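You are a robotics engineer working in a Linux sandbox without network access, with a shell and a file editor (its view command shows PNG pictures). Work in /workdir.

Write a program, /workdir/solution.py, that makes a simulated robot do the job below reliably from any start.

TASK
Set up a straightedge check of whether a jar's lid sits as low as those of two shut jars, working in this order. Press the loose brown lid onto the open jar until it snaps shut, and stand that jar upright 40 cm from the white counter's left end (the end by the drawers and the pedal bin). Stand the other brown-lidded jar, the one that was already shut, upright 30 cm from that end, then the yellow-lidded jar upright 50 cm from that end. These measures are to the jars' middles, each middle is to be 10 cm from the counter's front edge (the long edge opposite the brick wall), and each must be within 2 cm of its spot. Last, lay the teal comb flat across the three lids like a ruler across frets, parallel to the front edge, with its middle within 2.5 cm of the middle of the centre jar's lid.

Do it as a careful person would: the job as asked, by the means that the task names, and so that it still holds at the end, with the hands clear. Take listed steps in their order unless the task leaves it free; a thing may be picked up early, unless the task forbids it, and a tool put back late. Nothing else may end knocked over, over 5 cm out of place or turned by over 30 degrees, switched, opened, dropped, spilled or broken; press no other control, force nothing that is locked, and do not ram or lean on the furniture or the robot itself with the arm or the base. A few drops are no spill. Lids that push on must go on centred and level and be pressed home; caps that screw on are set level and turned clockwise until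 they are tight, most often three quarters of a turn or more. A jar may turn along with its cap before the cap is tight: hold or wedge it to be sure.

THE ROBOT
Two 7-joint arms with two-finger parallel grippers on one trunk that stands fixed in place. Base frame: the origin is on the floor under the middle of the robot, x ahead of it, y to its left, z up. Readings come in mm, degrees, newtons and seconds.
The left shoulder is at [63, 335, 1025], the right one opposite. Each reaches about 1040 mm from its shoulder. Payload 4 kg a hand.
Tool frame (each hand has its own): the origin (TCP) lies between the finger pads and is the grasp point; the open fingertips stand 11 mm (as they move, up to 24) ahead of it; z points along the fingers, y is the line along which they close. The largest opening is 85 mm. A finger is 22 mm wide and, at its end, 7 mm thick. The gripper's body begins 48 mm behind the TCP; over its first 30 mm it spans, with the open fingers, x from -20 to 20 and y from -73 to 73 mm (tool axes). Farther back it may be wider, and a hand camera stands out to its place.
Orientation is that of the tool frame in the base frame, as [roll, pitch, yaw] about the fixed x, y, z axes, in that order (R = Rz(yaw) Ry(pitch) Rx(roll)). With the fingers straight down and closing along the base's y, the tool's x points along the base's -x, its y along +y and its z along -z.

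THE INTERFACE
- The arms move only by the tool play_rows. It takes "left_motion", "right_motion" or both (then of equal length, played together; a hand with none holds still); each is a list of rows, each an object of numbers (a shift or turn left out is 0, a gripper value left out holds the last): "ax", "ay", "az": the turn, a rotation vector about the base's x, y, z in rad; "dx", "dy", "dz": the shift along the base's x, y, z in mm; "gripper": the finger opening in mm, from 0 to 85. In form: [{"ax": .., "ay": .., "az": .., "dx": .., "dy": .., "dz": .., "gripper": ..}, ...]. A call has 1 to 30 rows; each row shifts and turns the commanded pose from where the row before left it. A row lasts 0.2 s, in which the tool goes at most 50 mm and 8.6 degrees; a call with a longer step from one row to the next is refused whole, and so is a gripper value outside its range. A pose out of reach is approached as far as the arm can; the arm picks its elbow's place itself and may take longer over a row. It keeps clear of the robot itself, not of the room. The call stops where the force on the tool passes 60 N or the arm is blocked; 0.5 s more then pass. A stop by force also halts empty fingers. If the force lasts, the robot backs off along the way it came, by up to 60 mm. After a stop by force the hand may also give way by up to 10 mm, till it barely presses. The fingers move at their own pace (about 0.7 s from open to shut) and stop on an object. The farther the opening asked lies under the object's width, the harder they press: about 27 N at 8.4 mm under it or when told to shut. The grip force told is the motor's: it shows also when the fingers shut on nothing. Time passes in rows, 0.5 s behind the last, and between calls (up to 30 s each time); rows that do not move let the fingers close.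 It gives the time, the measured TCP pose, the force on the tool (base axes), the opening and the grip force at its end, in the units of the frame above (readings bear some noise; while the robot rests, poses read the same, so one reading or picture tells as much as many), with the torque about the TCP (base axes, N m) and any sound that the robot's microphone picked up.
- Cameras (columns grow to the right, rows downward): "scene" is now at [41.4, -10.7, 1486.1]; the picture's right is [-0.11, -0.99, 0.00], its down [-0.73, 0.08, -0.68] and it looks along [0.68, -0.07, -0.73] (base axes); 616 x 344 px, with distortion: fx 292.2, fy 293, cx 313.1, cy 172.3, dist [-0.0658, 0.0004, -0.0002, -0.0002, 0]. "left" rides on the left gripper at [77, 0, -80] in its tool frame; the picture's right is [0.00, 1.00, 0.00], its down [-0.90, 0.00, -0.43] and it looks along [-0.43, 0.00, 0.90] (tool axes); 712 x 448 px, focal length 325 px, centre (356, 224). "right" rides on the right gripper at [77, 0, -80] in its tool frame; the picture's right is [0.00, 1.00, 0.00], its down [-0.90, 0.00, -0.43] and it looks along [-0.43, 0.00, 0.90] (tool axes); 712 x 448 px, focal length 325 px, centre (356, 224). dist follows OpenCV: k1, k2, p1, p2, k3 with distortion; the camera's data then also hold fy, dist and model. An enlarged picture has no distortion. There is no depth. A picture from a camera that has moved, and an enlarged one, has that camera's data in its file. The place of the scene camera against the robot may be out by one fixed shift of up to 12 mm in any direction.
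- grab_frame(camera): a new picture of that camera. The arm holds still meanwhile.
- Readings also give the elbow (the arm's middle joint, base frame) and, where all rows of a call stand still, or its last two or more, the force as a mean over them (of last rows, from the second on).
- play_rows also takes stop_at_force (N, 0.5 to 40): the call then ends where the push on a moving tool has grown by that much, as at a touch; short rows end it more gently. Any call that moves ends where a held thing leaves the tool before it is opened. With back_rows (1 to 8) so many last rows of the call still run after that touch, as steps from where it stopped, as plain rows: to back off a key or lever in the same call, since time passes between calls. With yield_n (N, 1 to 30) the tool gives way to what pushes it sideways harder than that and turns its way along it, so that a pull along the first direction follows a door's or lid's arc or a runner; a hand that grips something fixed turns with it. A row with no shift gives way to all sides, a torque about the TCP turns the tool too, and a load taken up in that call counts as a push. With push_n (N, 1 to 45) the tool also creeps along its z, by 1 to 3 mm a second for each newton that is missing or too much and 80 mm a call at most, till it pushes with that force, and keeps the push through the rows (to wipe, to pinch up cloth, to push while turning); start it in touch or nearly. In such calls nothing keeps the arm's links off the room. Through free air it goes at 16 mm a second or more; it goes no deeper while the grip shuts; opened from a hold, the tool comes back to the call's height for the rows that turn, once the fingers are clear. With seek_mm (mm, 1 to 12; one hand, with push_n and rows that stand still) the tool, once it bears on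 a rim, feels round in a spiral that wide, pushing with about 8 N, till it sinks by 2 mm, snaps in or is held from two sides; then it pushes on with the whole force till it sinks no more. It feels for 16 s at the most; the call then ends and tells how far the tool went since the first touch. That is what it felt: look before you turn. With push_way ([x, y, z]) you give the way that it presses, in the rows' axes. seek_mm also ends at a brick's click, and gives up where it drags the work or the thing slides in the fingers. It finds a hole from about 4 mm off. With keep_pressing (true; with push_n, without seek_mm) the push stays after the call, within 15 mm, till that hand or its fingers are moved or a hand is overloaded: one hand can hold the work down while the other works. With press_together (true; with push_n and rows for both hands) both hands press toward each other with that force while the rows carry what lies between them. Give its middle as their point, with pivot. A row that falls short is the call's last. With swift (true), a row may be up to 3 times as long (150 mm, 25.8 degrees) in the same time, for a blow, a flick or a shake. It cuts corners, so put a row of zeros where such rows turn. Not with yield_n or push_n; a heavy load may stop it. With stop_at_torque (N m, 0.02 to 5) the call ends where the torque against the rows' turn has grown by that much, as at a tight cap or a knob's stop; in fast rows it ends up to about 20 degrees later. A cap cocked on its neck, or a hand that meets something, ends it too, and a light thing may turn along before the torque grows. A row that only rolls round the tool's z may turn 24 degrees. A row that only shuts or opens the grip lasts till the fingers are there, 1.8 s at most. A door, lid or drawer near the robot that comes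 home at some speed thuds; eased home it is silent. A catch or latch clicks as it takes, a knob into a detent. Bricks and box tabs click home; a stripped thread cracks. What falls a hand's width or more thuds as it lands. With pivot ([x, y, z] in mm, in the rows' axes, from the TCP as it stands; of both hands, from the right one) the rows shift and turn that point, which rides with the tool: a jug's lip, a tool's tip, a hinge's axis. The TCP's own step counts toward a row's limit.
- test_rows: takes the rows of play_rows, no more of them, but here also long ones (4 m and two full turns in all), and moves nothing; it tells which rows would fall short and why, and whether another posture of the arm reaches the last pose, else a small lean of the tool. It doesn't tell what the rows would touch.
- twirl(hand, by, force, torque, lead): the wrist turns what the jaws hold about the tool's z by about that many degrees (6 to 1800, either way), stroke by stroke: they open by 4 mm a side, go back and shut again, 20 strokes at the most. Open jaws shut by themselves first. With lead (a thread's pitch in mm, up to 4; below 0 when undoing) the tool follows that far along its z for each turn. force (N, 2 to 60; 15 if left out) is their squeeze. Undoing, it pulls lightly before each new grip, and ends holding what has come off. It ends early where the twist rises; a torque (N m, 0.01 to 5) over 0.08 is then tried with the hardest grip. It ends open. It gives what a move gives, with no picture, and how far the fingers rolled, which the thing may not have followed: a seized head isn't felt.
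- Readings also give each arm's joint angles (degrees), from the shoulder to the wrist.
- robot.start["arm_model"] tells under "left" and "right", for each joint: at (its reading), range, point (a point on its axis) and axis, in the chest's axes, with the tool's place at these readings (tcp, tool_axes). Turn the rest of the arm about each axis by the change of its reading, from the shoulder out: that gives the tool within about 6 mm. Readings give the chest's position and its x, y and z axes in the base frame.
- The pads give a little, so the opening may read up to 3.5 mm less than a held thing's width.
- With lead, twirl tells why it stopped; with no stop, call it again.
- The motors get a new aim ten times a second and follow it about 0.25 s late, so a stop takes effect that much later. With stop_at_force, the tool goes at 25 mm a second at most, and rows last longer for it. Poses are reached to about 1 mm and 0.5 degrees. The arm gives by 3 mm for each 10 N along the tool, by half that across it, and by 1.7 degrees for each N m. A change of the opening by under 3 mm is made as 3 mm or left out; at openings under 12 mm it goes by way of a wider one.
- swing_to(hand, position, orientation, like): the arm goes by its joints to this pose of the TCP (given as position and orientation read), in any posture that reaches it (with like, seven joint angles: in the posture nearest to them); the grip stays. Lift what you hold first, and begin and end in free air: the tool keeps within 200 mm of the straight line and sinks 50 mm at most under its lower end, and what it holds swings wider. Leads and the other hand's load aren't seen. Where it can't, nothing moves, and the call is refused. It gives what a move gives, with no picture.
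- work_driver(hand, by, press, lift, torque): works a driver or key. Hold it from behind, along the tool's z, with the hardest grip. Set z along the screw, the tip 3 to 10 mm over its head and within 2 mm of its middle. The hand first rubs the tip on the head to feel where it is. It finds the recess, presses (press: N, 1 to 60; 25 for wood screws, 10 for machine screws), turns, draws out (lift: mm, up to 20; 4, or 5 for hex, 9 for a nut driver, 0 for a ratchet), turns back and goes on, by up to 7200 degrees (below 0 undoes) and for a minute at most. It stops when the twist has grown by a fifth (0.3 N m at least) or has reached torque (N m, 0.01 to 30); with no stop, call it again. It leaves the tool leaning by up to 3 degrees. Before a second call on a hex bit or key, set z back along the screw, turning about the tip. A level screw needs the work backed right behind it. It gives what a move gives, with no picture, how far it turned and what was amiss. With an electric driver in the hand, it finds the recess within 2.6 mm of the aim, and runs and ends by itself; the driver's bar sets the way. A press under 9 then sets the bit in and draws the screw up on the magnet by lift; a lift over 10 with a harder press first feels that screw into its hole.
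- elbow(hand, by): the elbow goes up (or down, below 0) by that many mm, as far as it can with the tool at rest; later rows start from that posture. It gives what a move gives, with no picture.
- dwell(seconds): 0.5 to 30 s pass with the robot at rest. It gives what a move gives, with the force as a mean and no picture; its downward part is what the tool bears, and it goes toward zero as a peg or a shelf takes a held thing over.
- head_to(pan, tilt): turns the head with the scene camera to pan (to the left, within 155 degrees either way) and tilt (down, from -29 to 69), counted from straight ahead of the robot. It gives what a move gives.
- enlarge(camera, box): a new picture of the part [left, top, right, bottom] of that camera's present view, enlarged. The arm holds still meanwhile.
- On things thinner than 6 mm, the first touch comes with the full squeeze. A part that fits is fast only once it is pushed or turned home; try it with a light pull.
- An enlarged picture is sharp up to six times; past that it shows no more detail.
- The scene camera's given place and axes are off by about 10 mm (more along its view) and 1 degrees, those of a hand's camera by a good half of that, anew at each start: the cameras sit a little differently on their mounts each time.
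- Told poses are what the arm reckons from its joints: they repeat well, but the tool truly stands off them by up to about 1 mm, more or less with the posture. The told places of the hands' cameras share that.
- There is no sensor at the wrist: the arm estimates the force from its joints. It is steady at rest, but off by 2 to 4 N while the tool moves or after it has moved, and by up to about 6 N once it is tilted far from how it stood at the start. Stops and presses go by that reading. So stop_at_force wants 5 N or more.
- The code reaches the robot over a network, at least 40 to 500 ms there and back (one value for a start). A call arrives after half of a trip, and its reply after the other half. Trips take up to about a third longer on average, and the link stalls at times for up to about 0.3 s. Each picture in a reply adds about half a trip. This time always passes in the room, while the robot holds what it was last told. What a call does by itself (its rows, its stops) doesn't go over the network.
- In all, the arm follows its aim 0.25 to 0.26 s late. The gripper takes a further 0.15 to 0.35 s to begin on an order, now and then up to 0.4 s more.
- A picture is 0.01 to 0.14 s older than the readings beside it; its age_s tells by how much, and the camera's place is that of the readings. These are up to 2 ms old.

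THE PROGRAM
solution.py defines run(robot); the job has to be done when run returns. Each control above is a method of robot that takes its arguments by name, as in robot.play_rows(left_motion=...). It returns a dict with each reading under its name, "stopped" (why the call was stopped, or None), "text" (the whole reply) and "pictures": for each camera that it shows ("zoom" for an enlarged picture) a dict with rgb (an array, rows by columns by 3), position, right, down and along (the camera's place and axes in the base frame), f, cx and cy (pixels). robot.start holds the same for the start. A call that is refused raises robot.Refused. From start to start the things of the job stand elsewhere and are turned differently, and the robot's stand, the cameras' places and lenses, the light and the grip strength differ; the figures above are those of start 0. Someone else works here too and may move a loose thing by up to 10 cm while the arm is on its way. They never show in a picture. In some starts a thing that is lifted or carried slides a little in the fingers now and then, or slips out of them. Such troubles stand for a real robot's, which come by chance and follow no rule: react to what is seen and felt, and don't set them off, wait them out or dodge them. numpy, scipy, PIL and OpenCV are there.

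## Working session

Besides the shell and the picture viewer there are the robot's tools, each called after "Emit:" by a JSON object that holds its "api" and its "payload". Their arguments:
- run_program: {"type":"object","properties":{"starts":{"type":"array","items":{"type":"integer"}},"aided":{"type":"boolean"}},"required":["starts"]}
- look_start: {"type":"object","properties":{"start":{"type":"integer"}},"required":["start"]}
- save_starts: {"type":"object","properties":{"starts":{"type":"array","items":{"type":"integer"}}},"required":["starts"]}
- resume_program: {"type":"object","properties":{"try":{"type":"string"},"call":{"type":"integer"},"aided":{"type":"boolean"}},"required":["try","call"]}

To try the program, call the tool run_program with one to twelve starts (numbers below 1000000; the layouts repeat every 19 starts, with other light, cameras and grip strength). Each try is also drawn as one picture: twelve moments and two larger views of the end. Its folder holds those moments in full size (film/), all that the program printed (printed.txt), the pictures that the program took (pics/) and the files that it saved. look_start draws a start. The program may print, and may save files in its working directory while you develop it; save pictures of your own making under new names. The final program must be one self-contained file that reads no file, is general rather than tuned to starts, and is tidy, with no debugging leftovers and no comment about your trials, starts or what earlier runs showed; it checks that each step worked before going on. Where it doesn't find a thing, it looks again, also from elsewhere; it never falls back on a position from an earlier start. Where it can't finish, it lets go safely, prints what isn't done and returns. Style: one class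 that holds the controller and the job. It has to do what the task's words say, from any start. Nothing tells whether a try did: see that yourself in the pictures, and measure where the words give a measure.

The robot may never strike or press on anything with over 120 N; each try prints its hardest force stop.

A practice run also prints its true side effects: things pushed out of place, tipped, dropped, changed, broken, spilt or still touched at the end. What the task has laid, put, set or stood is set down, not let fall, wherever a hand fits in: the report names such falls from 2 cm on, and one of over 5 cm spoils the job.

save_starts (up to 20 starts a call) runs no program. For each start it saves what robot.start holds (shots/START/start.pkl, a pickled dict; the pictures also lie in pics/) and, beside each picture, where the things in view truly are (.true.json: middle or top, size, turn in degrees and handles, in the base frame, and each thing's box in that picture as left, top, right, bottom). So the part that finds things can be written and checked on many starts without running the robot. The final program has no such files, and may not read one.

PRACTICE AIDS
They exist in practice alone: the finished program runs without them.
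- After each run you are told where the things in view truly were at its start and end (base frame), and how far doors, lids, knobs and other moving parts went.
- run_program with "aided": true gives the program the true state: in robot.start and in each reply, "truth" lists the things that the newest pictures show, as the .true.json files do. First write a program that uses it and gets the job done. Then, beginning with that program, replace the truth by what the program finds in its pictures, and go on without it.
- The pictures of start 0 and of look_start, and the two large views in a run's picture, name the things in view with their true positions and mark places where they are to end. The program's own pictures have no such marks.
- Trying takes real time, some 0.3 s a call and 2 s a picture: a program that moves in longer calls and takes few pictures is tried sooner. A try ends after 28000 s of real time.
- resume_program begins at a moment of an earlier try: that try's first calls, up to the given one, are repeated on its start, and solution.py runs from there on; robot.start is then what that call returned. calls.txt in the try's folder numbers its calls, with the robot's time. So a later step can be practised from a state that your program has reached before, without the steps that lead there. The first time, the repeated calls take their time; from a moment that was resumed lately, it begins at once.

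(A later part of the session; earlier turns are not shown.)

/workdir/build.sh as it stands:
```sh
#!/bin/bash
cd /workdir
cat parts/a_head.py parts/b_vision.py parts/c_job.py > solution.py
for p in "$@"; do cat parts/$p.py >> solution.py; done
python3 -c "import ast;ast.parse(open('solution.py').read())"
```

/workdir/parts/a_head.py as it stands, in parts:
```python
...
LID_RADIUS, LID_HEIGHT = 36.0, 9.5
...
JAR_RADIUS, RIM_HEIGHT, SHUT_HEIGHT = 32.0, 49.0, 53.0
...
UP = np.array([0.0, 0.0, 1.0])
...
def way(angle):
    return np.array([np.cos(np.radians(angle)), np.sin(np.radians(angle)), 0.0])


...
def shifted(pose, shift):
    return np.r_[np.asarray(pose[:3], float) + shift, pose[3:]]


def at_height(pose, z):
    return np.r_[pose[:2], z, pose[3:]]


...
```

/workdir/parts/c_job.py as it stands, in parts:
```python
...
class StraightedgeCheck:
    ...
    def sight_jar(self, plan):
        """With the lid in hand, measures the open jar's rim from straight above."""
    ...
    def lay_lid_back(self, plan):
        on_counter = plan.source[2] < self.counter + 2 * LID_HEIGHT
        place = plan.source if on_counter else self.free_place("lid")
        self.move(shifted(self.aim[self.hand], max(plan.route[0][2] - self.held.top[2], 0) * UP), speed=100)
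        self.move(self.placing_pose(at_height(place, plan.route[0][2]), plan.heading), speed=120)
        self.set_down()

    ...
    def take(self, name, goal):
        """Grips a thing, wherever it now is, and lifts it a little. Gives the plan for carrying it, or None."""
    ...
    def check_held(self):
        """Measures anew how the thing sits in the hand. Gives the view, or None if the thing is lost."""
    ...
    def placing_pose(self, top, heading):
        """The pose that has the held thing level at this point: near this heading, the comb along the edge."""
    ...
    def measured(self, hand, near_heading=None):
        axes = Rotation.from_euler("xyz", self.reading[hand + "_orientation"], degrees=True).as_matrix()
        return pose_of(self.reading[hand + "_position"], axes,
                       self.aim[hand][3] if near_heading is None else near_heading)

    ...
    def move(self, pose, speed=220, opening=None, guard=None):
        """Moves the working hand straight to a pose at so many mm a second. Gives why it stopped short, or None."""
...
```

```bash
cd /workdir && for d in runs/008_*; do echo $d; grep -E "^(EXP|MOUNT|CORNER|Trace|.*Error)|  jar " $d/printed.txt | cut -c1-200;  grep -v '^ *$' $d/printed.txt | tail -6 | cut -c1-140; done
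```

```text
runs/008_start13
MOUNT right [6.4 2.2 2.4] [-0.28 -0.18 -0.21] counter 899.8
MOUNT left [ 1.4  0.2 -6.3] [-0.43  0.15 -0.41] counter 899.1
CORNER [282.3 139.3] -45.06 err [-0.9 -2.7]
  jar True  [532.   80.9 948.1] sl 0.0 err(1.0 0.9 -0.9)
EXP off 0@0 touch [-0.6 -0.3  1.6] 
  jar True  [531.8  80.6 948.1] sl 0.0 err(0.8 0.6 -0.9)
EXP off 0@0 touch [ 0.1 -0.7  2.1] 
  jar True  [532.1  80.4 948.1] sl 0.0 err(1.1 0.4 -0.9)
Traceback (most recent call last):
TypeError: 'NoneType' object is not subscriptable
Traceback (most recent call last):
TypeError: 'NoneType' object is not subscriptable
    if not self.next_step():
           ~~~~~~~~~~~~~~^^
  File "solution.py", line 1303, in next_step
    msg+=' seek %.1fs -> %s %s'%(s.reading['t']-t,np.round((s.measured(s.hand)-pose)[:3],1),st[22:110])
                                                                                            ~~^^^^^^^^
TypeError: 'NoneType' object is not subscriptable
runs/008_start5
MOUNT right [-0.1  1.2 -4.5] [-0.19 -0.48 -0.04] counter 899.2
MOUNT left [1.6 3.9 2.7] [-0.26 -0.14 -0.13] counter 899.9
CORNER [175.7 175.1] -44.91 err [-1.4 -1.9]
  jar True  [404.3 120.8 948.9] sl 0.0 err(1.3 0.8 -0.1)
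EXP off 0@0 touch [0.1 0.7 1.4] 
  jar True  [404.5 122.5 948.9] sl 0.0 err(1.5 0.5 -0.1)
EXP off 0@0 touch [ 0.4 -0.4  0.6] 
  jar True  [405.4 122.8 948.9] sl 0.0 err(1.4 0.8 -0.1)
EXP off 1@0 touch [-0.4  0.1  0.5] 
  jar True  [405.6 123.4 948.9] sl 0.0 err(1.6 0.4 -0.1)
Traceback (most recent call last):
TypeError: 'NoneType' object is not subscriptable
Traceback (most recent call last):
TypeError: 'NoneType' object is not subscriptable
    if not self.next_step():
           ~~~~~~~~~~~~~~^^
  File "solution.py", line 1303, in next_step
    msg+=' seek %.1fs -> %s %s'%(s.reading['t']-t,np.round((s.measured(s.hand)-pose)[:3],1),st[22:110])
                                                                                            ~~^^^^^^^^
TypeError: 'NoneType' object is not subscriptable
```

```bash
cd /workdir && sed -i "s/st\[22:110\]/str(st)[22:110]+str([x[:150] for x in s.reading['text'].split('\\\\n') if 'seek' in x or 'sank' in x or 'felt' in x])/" parts/x_seek.py && ./build.sh z_dev x_seek && grep -n "msg+=" solution.py
```

```text
1303:                msg+=' seek %.1fs -> %s %s'%(s.reading['t']-t,np.round((s.measured(s.hand)-pose)[:3],1),str(st)[22:110]+str([x[:150] for x in s.reading['text'].split('\n') if 'seek' in x or 'sank' in x or 'felt' in x]))
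```

Emit:
{"api": "run_program", "payload": {"starts": [5,13], "aided": true}}

```text
start 5: the program ran to its end; ended at 158 s after 80 calls; force stops 0; side effects: none; picture: runs/009_start5/film.png
truly, at the start (base frame, mm): body butter jar middle [403.0, 120.0, 925.0], turned -45.0 degrees; counter front strip top [559.0, -21.0, 900.0], turned -45.0 degrees; body butter jar middle [629.0, -191.0, 925.0], turned -45.0 degrees; clay mask jar middle [714.0, -92.0, 925.0], turned -45.0 degrees; comb middle [616.0, 52.0, 902.0], turned -45.0 degrees; lid middle [332.0, 191.0, 905.0], turned -45.0 degrees; kitchen scale tare button middle [491.0, 279.0, 919.0], slid to -0.0 (shut 0.0, open 2.0); kitchen scale middle [513.0, 378.0, 909.0], turned -45.0 degrees; lid middle [629.0, -191.0, 948.0], turned -45.0 degrees; hand mirror middle [637.0, 276.0, 906.0], turned 48.0 degrees; spray bottle trigger middle [638.0, 576.0, 1125.0], turned to -0.0 degrees (shut 0.0, open 20.0); lid middle [714.0, -92.0, 948.0], turned -45.0 degrees
truly, at the end (base frame, mm): body butter jar middle [333.0, 192.0, 925.0], turned -45.0 degrees; counter front strip top [559.0, -21.0, 900.0], turned -45.0 degrees; body butter jar middle [629.0, -191.0, 925.0], turned -45.0 degrees; clay mask jar middle [714.0, -92.0, 925.0], turned -45.0 degrees; comb middle [616.0, 52.0, 902.0], turned -45.0 degrees; lid middle [333.0, 192.0, 948.0], turned -45.0 degrees; kitchen scale middle [513.0, 378.0, 909.0], turned -45.0 degrees; kitchen scale tare button middle [491.0, 279.0, 919.0], slid to -0.0 (shut 0.0, open 2.0); spray bottle trigger middle [638.0, 576.0, 1125.0], turned to -0.0 degrees (shut 0.0, open 20.0); spray bottle middle [668.0, 555.0, 1035.0], turned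 -35.0 degrees
truly, parts that move: kitchen scale tare button slides from 0 (shut) to 2 (open) mm: -0 at the start, -0 to -0 on the way, -0 at the end; spray bottle trigger turns from 0 (shut) to 20 (open) degrees: -0 at the start, -0 to -0 on the way, -0 at the end; outlet switch turns from -12 (shut) to 12 (open) degrees: -12 at the start, -12 to -12 on the way, -12 at the end; second drawer slides from 0 (shut) to 485 (open) mm: 0 at the start, 0 to 0 on the way, 0 at the end

start 13: the program ran to its end; ended at 323 s after 140 calls; force stops 0; side effects: none; picture: runs/009_start13/film.png
truly, at the start (base frame, mm): body butter jar middle [531.0, 80.0, 925.0], turned 129.0 degrees; counter front strip top [665.0, -56.0, 900.0], turned -45.0 degrees; body butter jar middle [735.0, -226.0, 925.0], turned -45.0 degrees; clay mask jar middle [820.0, -127.0, 925.0], turned -45.0 degrees; comb middle [707.0, 29.0, 902.0], turned -45.0 degrees; lid middle [438.0, 156.0, 905.0], turned -45.0 degrees; kitchen scale tare button middle [597.0, 243.0, 919.0], slid to -0.0 (shut 0.0, open 2.0); kitchen scale middle [619.0, 343.0, 909.0], turned -45.0 degrees
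truly, at the end (base frame, mm): body butter jar middle [546.0, 54.0, 925.0], turned 127.0 degrees; counter front strip top [665.0, -56.0, 900.0], turned -45.0 degrees; body butter jar middle [735.0, -226.0, 925.0], turned -45.0 degrees; clay mask jar middle [820.0, -127.0, 925.0], turned -45.0 degrees; comb middle [707.0, 29.0, 902.0], turned -45.0 degrees; lid middle [437.0, 154.0, 905.0], turned -42.0 degrees; kitchen scale middle [619.0, 343.0, 909.0], turned -45.0 degrees; kitchen scale tare button middle [597.0, 243.0, 919.0], slid to -0.0 (shut 0.0, open 2.0)
truly, parts that move: kitchen scale tare button slides from 0 (shut) to 2 (open) mm: -0 at the start, -0 to -0 on the way, -0 at the end; top drawer slides from 0 (shut) to 485 (open) mm: -0 at the start, -0 to -0 on the way, -0 at the end; second drawer slides from 0 (shut) to 485 (open) mm: 0 at the start, 0 to 0 on the way, 0 at the end
```

```bash
cd /workdir && for d in runs/009_*; do echo $d; grep -E "^(EXP|Trace|.*Error)|  jar " $d/printed.txt | sed -E 's/sl 0.0//; s/True//; s/\[.the.*//' | cut -c1-150; done
```

```text
runs/009_start13
  jar   [531.8  80.9 948.2]  err(0.8 0.9 -0.8)
EXP off 0@0 touch [-0.5 -0.4  1.8] 
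  jar   [532.   80.8 948.2]  err(1.0 0.8 -0.8)
EXP off 0@0 touch [0.3 0.5 2.6] 
  jar   [532.1  81.1 948.2]  err(1.1 1.1 -0.8)
EXP off 1@0 touch [-0.3  0.5  5.9] seek 17.2s -> [-10.5  -1.4   1.6] [] 
  jar   [522.7  79.9 948.2]  err(0.7 0.9 -0.8)
EXP off 1@180 touch [-2.2  2.6  6.2] seek 17.2s -> [-0.  -2.4  6. ] [] 
  jar   [528.9  73.4 948.2]  err(0.9 0.4 -0.8)
EXP off 1@90 touch [-3.4 -0.2  5.3] seek 17.2s -> [ 2.5 -0.2  1.6] [] 
  jar   [533.1  73.8 948.2]  err(1.1 0.8 -0.8)
EXP off 1@270 touch [-0.2 -0.9  5.7] seek 17.1s -> [ 3.2 -5.   5.3] [] 
  jar   [535.4  70.3 948.2]  err(1.4 0.3 -0.8)
EXP off 2@0 touch [-1.4 -2.9  5.8] seek 17.2s -> [-0.4 -8.8  5.5] [] 
  jar   [535.6  65.1 948.2]  err(0.6 1.1 -0.8)
EXP off 2@120 touch [-2.6 -2.7  6.8] seek 17.2s -> [ 3.2 -3.   6.2] [] 
  jar   [541.4  64.8 948.2]  err(1.4 0.8 -0.8)
EXP off 2@240 touch [-2.8 -3.1  6.1] seek 17.2s -> [-1.3 -8.4  6. ] [] 
  jar   [542.4  60.9 948.2]  err(1.4 0.9 -0.8)
EXP off 3@45 touch [-3.3 -1.5  2. ] 
  jar   [542.6  61.6 948.2]  err(0.6 0.6 -0.8)
EXP off 3@200 touch [ 0.1 -0.1  6.8] seek 17.2s -> [ 1.5 -5.6  6.1] [] 
  jar   [547.2  56.6 948.2]  err(1.2 0.6 -0.8)
EXP off 4@300 touch [-3.3 -0.7  6.2] seek 17.2s -> [-1.9 -5.9  6. ] [] 
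runs/009_start5
  jar   [404.5 120.7 948.8]  err(1.5 0.7 -0.2)
EXP off 0@0 touch [ 1.  -1.1  0.1] 
  jar   [405.  121.2 948.8]  err(1.0 0.2 -0.2)
EXP off 0@0 touch [ 0.1  0.1 -0.2] 
  jar   [405.  122.2 948.8]  err(1.0 0.2 -0.2)
EXP off 1@0 touch [-1.1  0.3 -0.8] snapped
```

```bash
cd /workdir && cat > parts/x_seek.py <<'E'

class Exp(Dev):
    def next_step(s):
        lid, jar = s.things["lid"], s.things["centre jar"]
        plan = s.take("lid", at_height(jar.top, s.counter + SHUT_HEIGHT))
        h=s.hand
        for k,(r,a) in enumerate([(0,0)]+[(r,a+d) for r,d in ((1.2,0),(2,30),(3,0)) for a in range(0,360,60)]):
            if k==0 or went:
                if not s.sight_jar(plan): print('EXP no jar'); break
                seat = at_height(jar.top, s.counter + SHUT_HEIGHT)
                s.move(s.placing_pose(seat + (LID_HEIGHT + 8) * UP, plan.heading), speed=100); s.check_held()
                nom = s.placing_pose(seat, plan.heading)
            pose=shifted(nom,r*way(a))
            s.move(shifted(pose, 14 * UP), speed=30)
            s.move(shifted(pose, 9 * UP), speed=10)
            m0=s.measured(h)
            pose = shifted(pose, (pose - m0)[:3] * [0.7, 0.7, 0])
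            F0,T0=np.array(s.reading[h+'_ft_force']),np.array(s.reading[h+'_ft_torque'])
            s.move(shifted(pose, 3 * UP), speed=8); s.move(shifted(pose, 2.5 * UP), speed=8)
            m=s.measured(h); F,T=np.array(s.reading[h+'_ft_force'])-F0,np.array(s.reading[h+'_ft_torque'])-T0
            went=m[2]-nom[2]<4.2
            cp=np.array([-T[1],T[0]])/max(F[2],1)*1000
            print('EXP %.1f@%d hover %s at %s F %s cp %s dir %.0f %s'%(r,a,np.round((m0-nom)[:2]-r*way(a)[:2],1),np.round((m-nom)[:3],1),np.round(F,1),np.round(cp),np.degrees(np.arctan2(-cp[1],-cp[0]))%360,'IN' if went else ''))
            if s.snapped: break
        s.lay_lid_back(plan)
        return False
def run(robot):
    Exp(robot).run()
E
./build.sh z_dev x_seek
```

```text
(no output)
```

Emit:
{"api": "run_program", "payload": {"starts": [5,13], "aided": true}}

```text
start 5: the program ran to its end; ended at 298 s after 199 calls; force stops 0; side effects: none; picture: runs/010_start5/film.png
truly, at the start (base frame, mm): body butter jar middle [403.0, 120.0, 925.0], turned -45.0 degrees; counter front strip top [559.0, -21.0, 900.0], turned -45.0 degrees; body butter jar middle [629.0, -191.0, 925.0], turned -45.0 degrees; clay mask jar middle [714.0, -92.0, 925.0], turned -45.0 degrees; comb middle [616.0, 52.0, 902.0], turned -45.0 degrees; lid middle [332.0, 191.0, 905.0], turned -45.0 degrees; kitchen scale tare button middle [491.0, 279.0, 919.0], slid to -0.0 (shut 0.0, open 2.0); kitchen scale middle [513.0, 378.0, 909.0], turned -45.0 degrees; lid middle [629.0, -191.0, 948.0], turned -45.0 degrees; hand mirror middle [637.0, 276.0, 906.0], turned 48.0 degrees; spray bottle trigger middle [638.0, 576.0, 1125.0], turned to -0.0 degrees (shut 0.0, open 20.0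); lid middle [714.0, -92.0, 948.0], turned -45.0 degrees
truly, at the end (base frame, mm): body butter jar middle [325.0, 86.0, 925.0], turned -37.0 degrees; counter front strip top [559.0, -21.0, 900.0], turned -45.0 degrees; body butter jar middle [629.0, -191.0, 925.0], turned -45.0 degrees; clay mask jar middle [714.0, -92.0, 925.0], turned -45.0 degrees; comb middle [616.0, 52.0, 902.0], turned -45.0 degrees; lid middle [332.0, 193.0, 905.0], turned -45.0 degrees; kitchen scale middle [513.0, 378.0, 909.0], turned -45.0 degrees; kitchen scale tare button middle [491.0, 279.0, 919.0], slid to -0.0 (shut 0.0, open 2.0); spray bottle trigger middle [638.0, 576.0, 1125.0], turned to -0.0 degrees (shut 0.0, open 20.0); spray bottle middle [668.0, 555.0, 1035.0], turned -35.0 degrees
truly, parts that move: kitchen scale tare button slides from 0 (shut) to 2 (open) mm: -0 at the start, -0 to -0 on the way, -0 at the end; spray bottle trigger turns from 0 (shut) to 20 (open) degrees: -0 at the start, -0 to -0 on the way, -0 at the end; outlet switch turns from -12 (shut) to 12 (open) degrees: -12 at the start, -12 to -12 on the way, -12 at the end; second drawer slides from 0 (shut) to 485 (open) mm: 0 at the start, 0 to 0 on the way, 0 at the end

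start 13: the program ran to its end; ended at 182 s after 133 calls; force stops 0; side effects: none; picture: runs/010_start13/film.png
truly, at the start (base frame, mm): body butter jar middle [531.0, 80.0, 925.0], turned 129.0 degrees; counter front strip top [665.0, -56.0, 900.0], turned -45.0 degrees; body butter jar middle [735.0, -226.0, 925.0], turned -45.0 degrees; clay mask jar middle [820.0, -127.0, 925.0], turned -45.0 degrees; comb middle [707.0, 29.0, 902.0], turned -45.0 degrees; lid middle [438.0, 156.0, 905.0], turned -45.0 degrees; kitchen scale tare button middle [597.0, 243.0, 919.0], slid to -0.0 (shut 0.0, open 2.0); kitchen scale middle [619.0, 343.0, 909.0], turned -45.0 degrees
truly, at the end (base frame, mm): body butter jar middle [531.0, 79.0, 925.0], turned 129.0 degrees; counter front strip top [665.0, -56.0, 900.0], turned -45.0 degrees; body butter jar middle [735.0, -226.0, 925.0], turned -45.0 degrees; clay mask jar middle [820.0, -127.0, 925.0], turned -45.0 degrees; comb middle [707.0, 29.0, 902.0], turned -45.0 degrees; lid middle [437.0, 154.0, 905.0], turned -44.0 degrees; kitchen scale middle [619.0, 343.0, 909.0], turned -45.0 degrees; kitchen scale tare button middle [597.0, 243.0, 919.0], slid to -0.0 (shut 0.0, open 2.0)
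truly, parts that move: kitchen scale tare button slides from 0 (shut) to 2 (open) mm: -0 at the start, -0 to -0 on the way, -0 at the end; top drawer slides from 0 (shut) to 485 (open) mm: -0 at the start, -0 to -0 on the way, -0 at the end; second drawer slides from 0 (shut) to 485 (open) mm: 0 at the start, 0 to 0 on the way, 0 at the end
```

```bash
cd /workdir && for d in runs/010_*; do echo $d; grep -E "^(EXP|Trace|.*Error)" $d/printed.txt | sed -E 's/ +/ /g; s/EXP//' | cut -c1-150; done
```

```text
runs/010_start13
 0.0@0 hover [-0.7 0.4] at [-0.6 -0.1 2.3] F [-0.6 -0.5 -0.6] cp [130. 30.] dir 193 IN
 1.2@0 hover [-0.7 -0.2] at [0.6 0.1 5.4] F [-0.3 0.2 4.9] cp [-35. 20.] dir 330 
 1.2@60 hover [-0.7 0.3] at [-0.2 1. 5.7] F [-0.1 0.1 5.3] cp [-19. -19.] dir 45 
 1.2@120 hover [-1.1 0.2] at [-0.4 0.9 5.5] F [-1.2 0.9 4.9] cp [ 29. -43.] dir 124 
 1.2@180 hover [-0.9 -0.2] at [-1.3 -0.2 5.4] F [-1.4 0.5 5.3] cp [21. 17.] dir 219 
 1.2@240 hover [-1. 0.4] at [-0.4 -1.2 5.6] F [-1.2 0. 5.3] cp [-2. 13.] dir 278 
 1.2@300 hover [-0.7 0.1] at [-0.1 -0.8 5.5] F [-0.3 -0.4 5.6] cp [-9. 34.] dir 285 
 2.0@30 hover [-0.5 -0. ] at [1.1 1.1 5.8] F [-0.7 0.4 5.7] cp [-16. -25.] dir 57 
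 2.0@90 hover [-1.2 0.2] at [-0.1 2.1 6. ] F [-1.6 0.2 5. ] cp [ -8. -20.] dir 68 
 2.0@150 hover [-1.6 -0. ] at [-1.4 0.9 5.7] F [-1.6 -0.3 4.4] cp [45. 0.] dir 180 
 2.0@210 hover [-1. 0.4] at [-1.9 -0.6 5.5] F [-1. 0.4 4.4] cp [23. 27.] dir 230 
 2.0@270 hover [-0.7 0.2] at [-0.5 -2. 5.7] F [-0.9 -0.4 5.6] cp [-2. 36.] dir 273 
 2.0@330 hover [-0.7 0.4] at [ 0.9 -0.7 5.7] F [ 0.1 -0.4 6. ] cp [-37. 28.] dir 322 
 3.0@0 hover [-0.6 0.3] at [2.3 0.5 5.7] F [-0.9 0.3 5.3] cp [-4. -6.] dir 56 
 3.0@60 hover [-1.1 0.1] at [1. 2.6 5.9] F [-0.8 0.1 5.4] cp [-19. -4.] dir 11 
 3.0@120 hover [-1.5 -0.3] at [-1.6 2.2 5.6] F [-1.7 0. 4.7] cp [ 15. -40.] dir 110 
 3.0@180 hover [-1.4 0.4] at [-3.2 -0.2 5.7] F [-2.9 0.6 7. ] cp [17. 6.] dir 198 
 3.0@240 hover [-1.6 0.2] at [-1.9 -2.3 5.6] F [-1.5 0.8 7.1] cp [ 6. 17.] dir 252 
 3.0@300 hover [-1.5 0.1] at [ 0.9 -2.5 5.6] F [-1.3 0.6 7.6] cp [-22. 12.] dir 332 
runs/010_start5
 0.0@0 hover [-0.4 -0.3] at [-0. 0.6 3.9] F [-0.2 0.3 4.5] cp [ 22. -42.] dir 118 IN
 1.2@0 hover [-0.6 0.1] at [1.1 0.9 4.1] F [-0.1 -1. 3.7] cp [-62. -5.] dir 5 IN
 1.2@60 hover [-0.2 0.5] at [0.5 1.4 3.8] F [ 1. -0.7 5.1] cp [-59. -12.] dir 11 IN
 1.2@120 hover [-0.6 0.5] at [-0.3 1.6 4.2] F [-1. -1.1 4.1] cp [-29. 10.] dir 342 IN
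 1.2@180 hover [-0.6 0.2] at [-1.5 0.8 4. ] F [-0.8 -2. 4.7] cp [17. 28.] dir 238 IN
 1.2@240 hover [-0.7 1.1] at [-1.2 -0.7 4.1] F [0.1 0.6 2.2] cp [ -5. -50.] dir 85 IN
 1.2@300 hover [-0.9 0.5] at [ 0.9 -0.3 4. ] F [ 0.4 -2.2 5.3] cp [-36. 51.] dir 305 IN
 2.0@30 hover [-0.1 0.4] at [1.6 1.8 4.3] F [-0.4 -2.2 5.8] cp [-29. 33.] dir 312 
 2.0@90 hover [-0.6 0.3] at [-0.4 2.6 4.1] F [-0.4 -1. 5.4] cp [-15. -22.] dir 56 IN
 2.0@150 hover [-0.6 0.5] at [-2.3 1.1 3.7] F [-0.7 -0.5 6. ] cp [23. -8.] dir 160 IN
 2.0@210 hover [-0.4 0.4] at [-2.4 -1.3 4.2] F [-1.3 0.5 6. ] cp [37. -7.] dir 170 
 2.0@270 hover [-0.1 0.1] at [-0.3 -2. 1.3] F [0.9 2. 0. ] cp [-100. -320.] dir 73 IN
 2.0@330 hover [-0.3 0.2] at [ 1.5 -0.6 4.5] F [-0.4 0.2 5.5] cp [-2. 25.] dir 274 
 3.0@0 hover [-0.3 -0.1] at [2.6 0.4 4.5] F [-0.2 -2.6 5.6] cp [-30. 34.] dir 312 
 3.0@60 hover [-0.9 0.4] at [1.3 2.9 4.4] F [-0.5 0.9 4.8] cp [-23. -23.] dir 45 
 3.0@120 hover [-0.4 0. ] at [-1.8 3. 4.3] F [-1.1 -1.6 5.6] cp [ 18. -16.] dir 138 
 3.0@180 hover [-0.3 0.3] at [-3.4 -0.3 4.4] F [-1.2 -1.3 7.4] cp [36. 14.] dir 200 
 3.0@240 hover [-0.5 -0.5] at [-1.8 -2.5 4.2] F [-1. -2.1 6.7] cp [13. 21.] dir 237 IN
 3.0@300 hover [-0.1 -0. ] at [ 1.3 -2.4 4.4] F [-1.3 -2.5 7.9] cp [-1. 19.] dir 274 
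```

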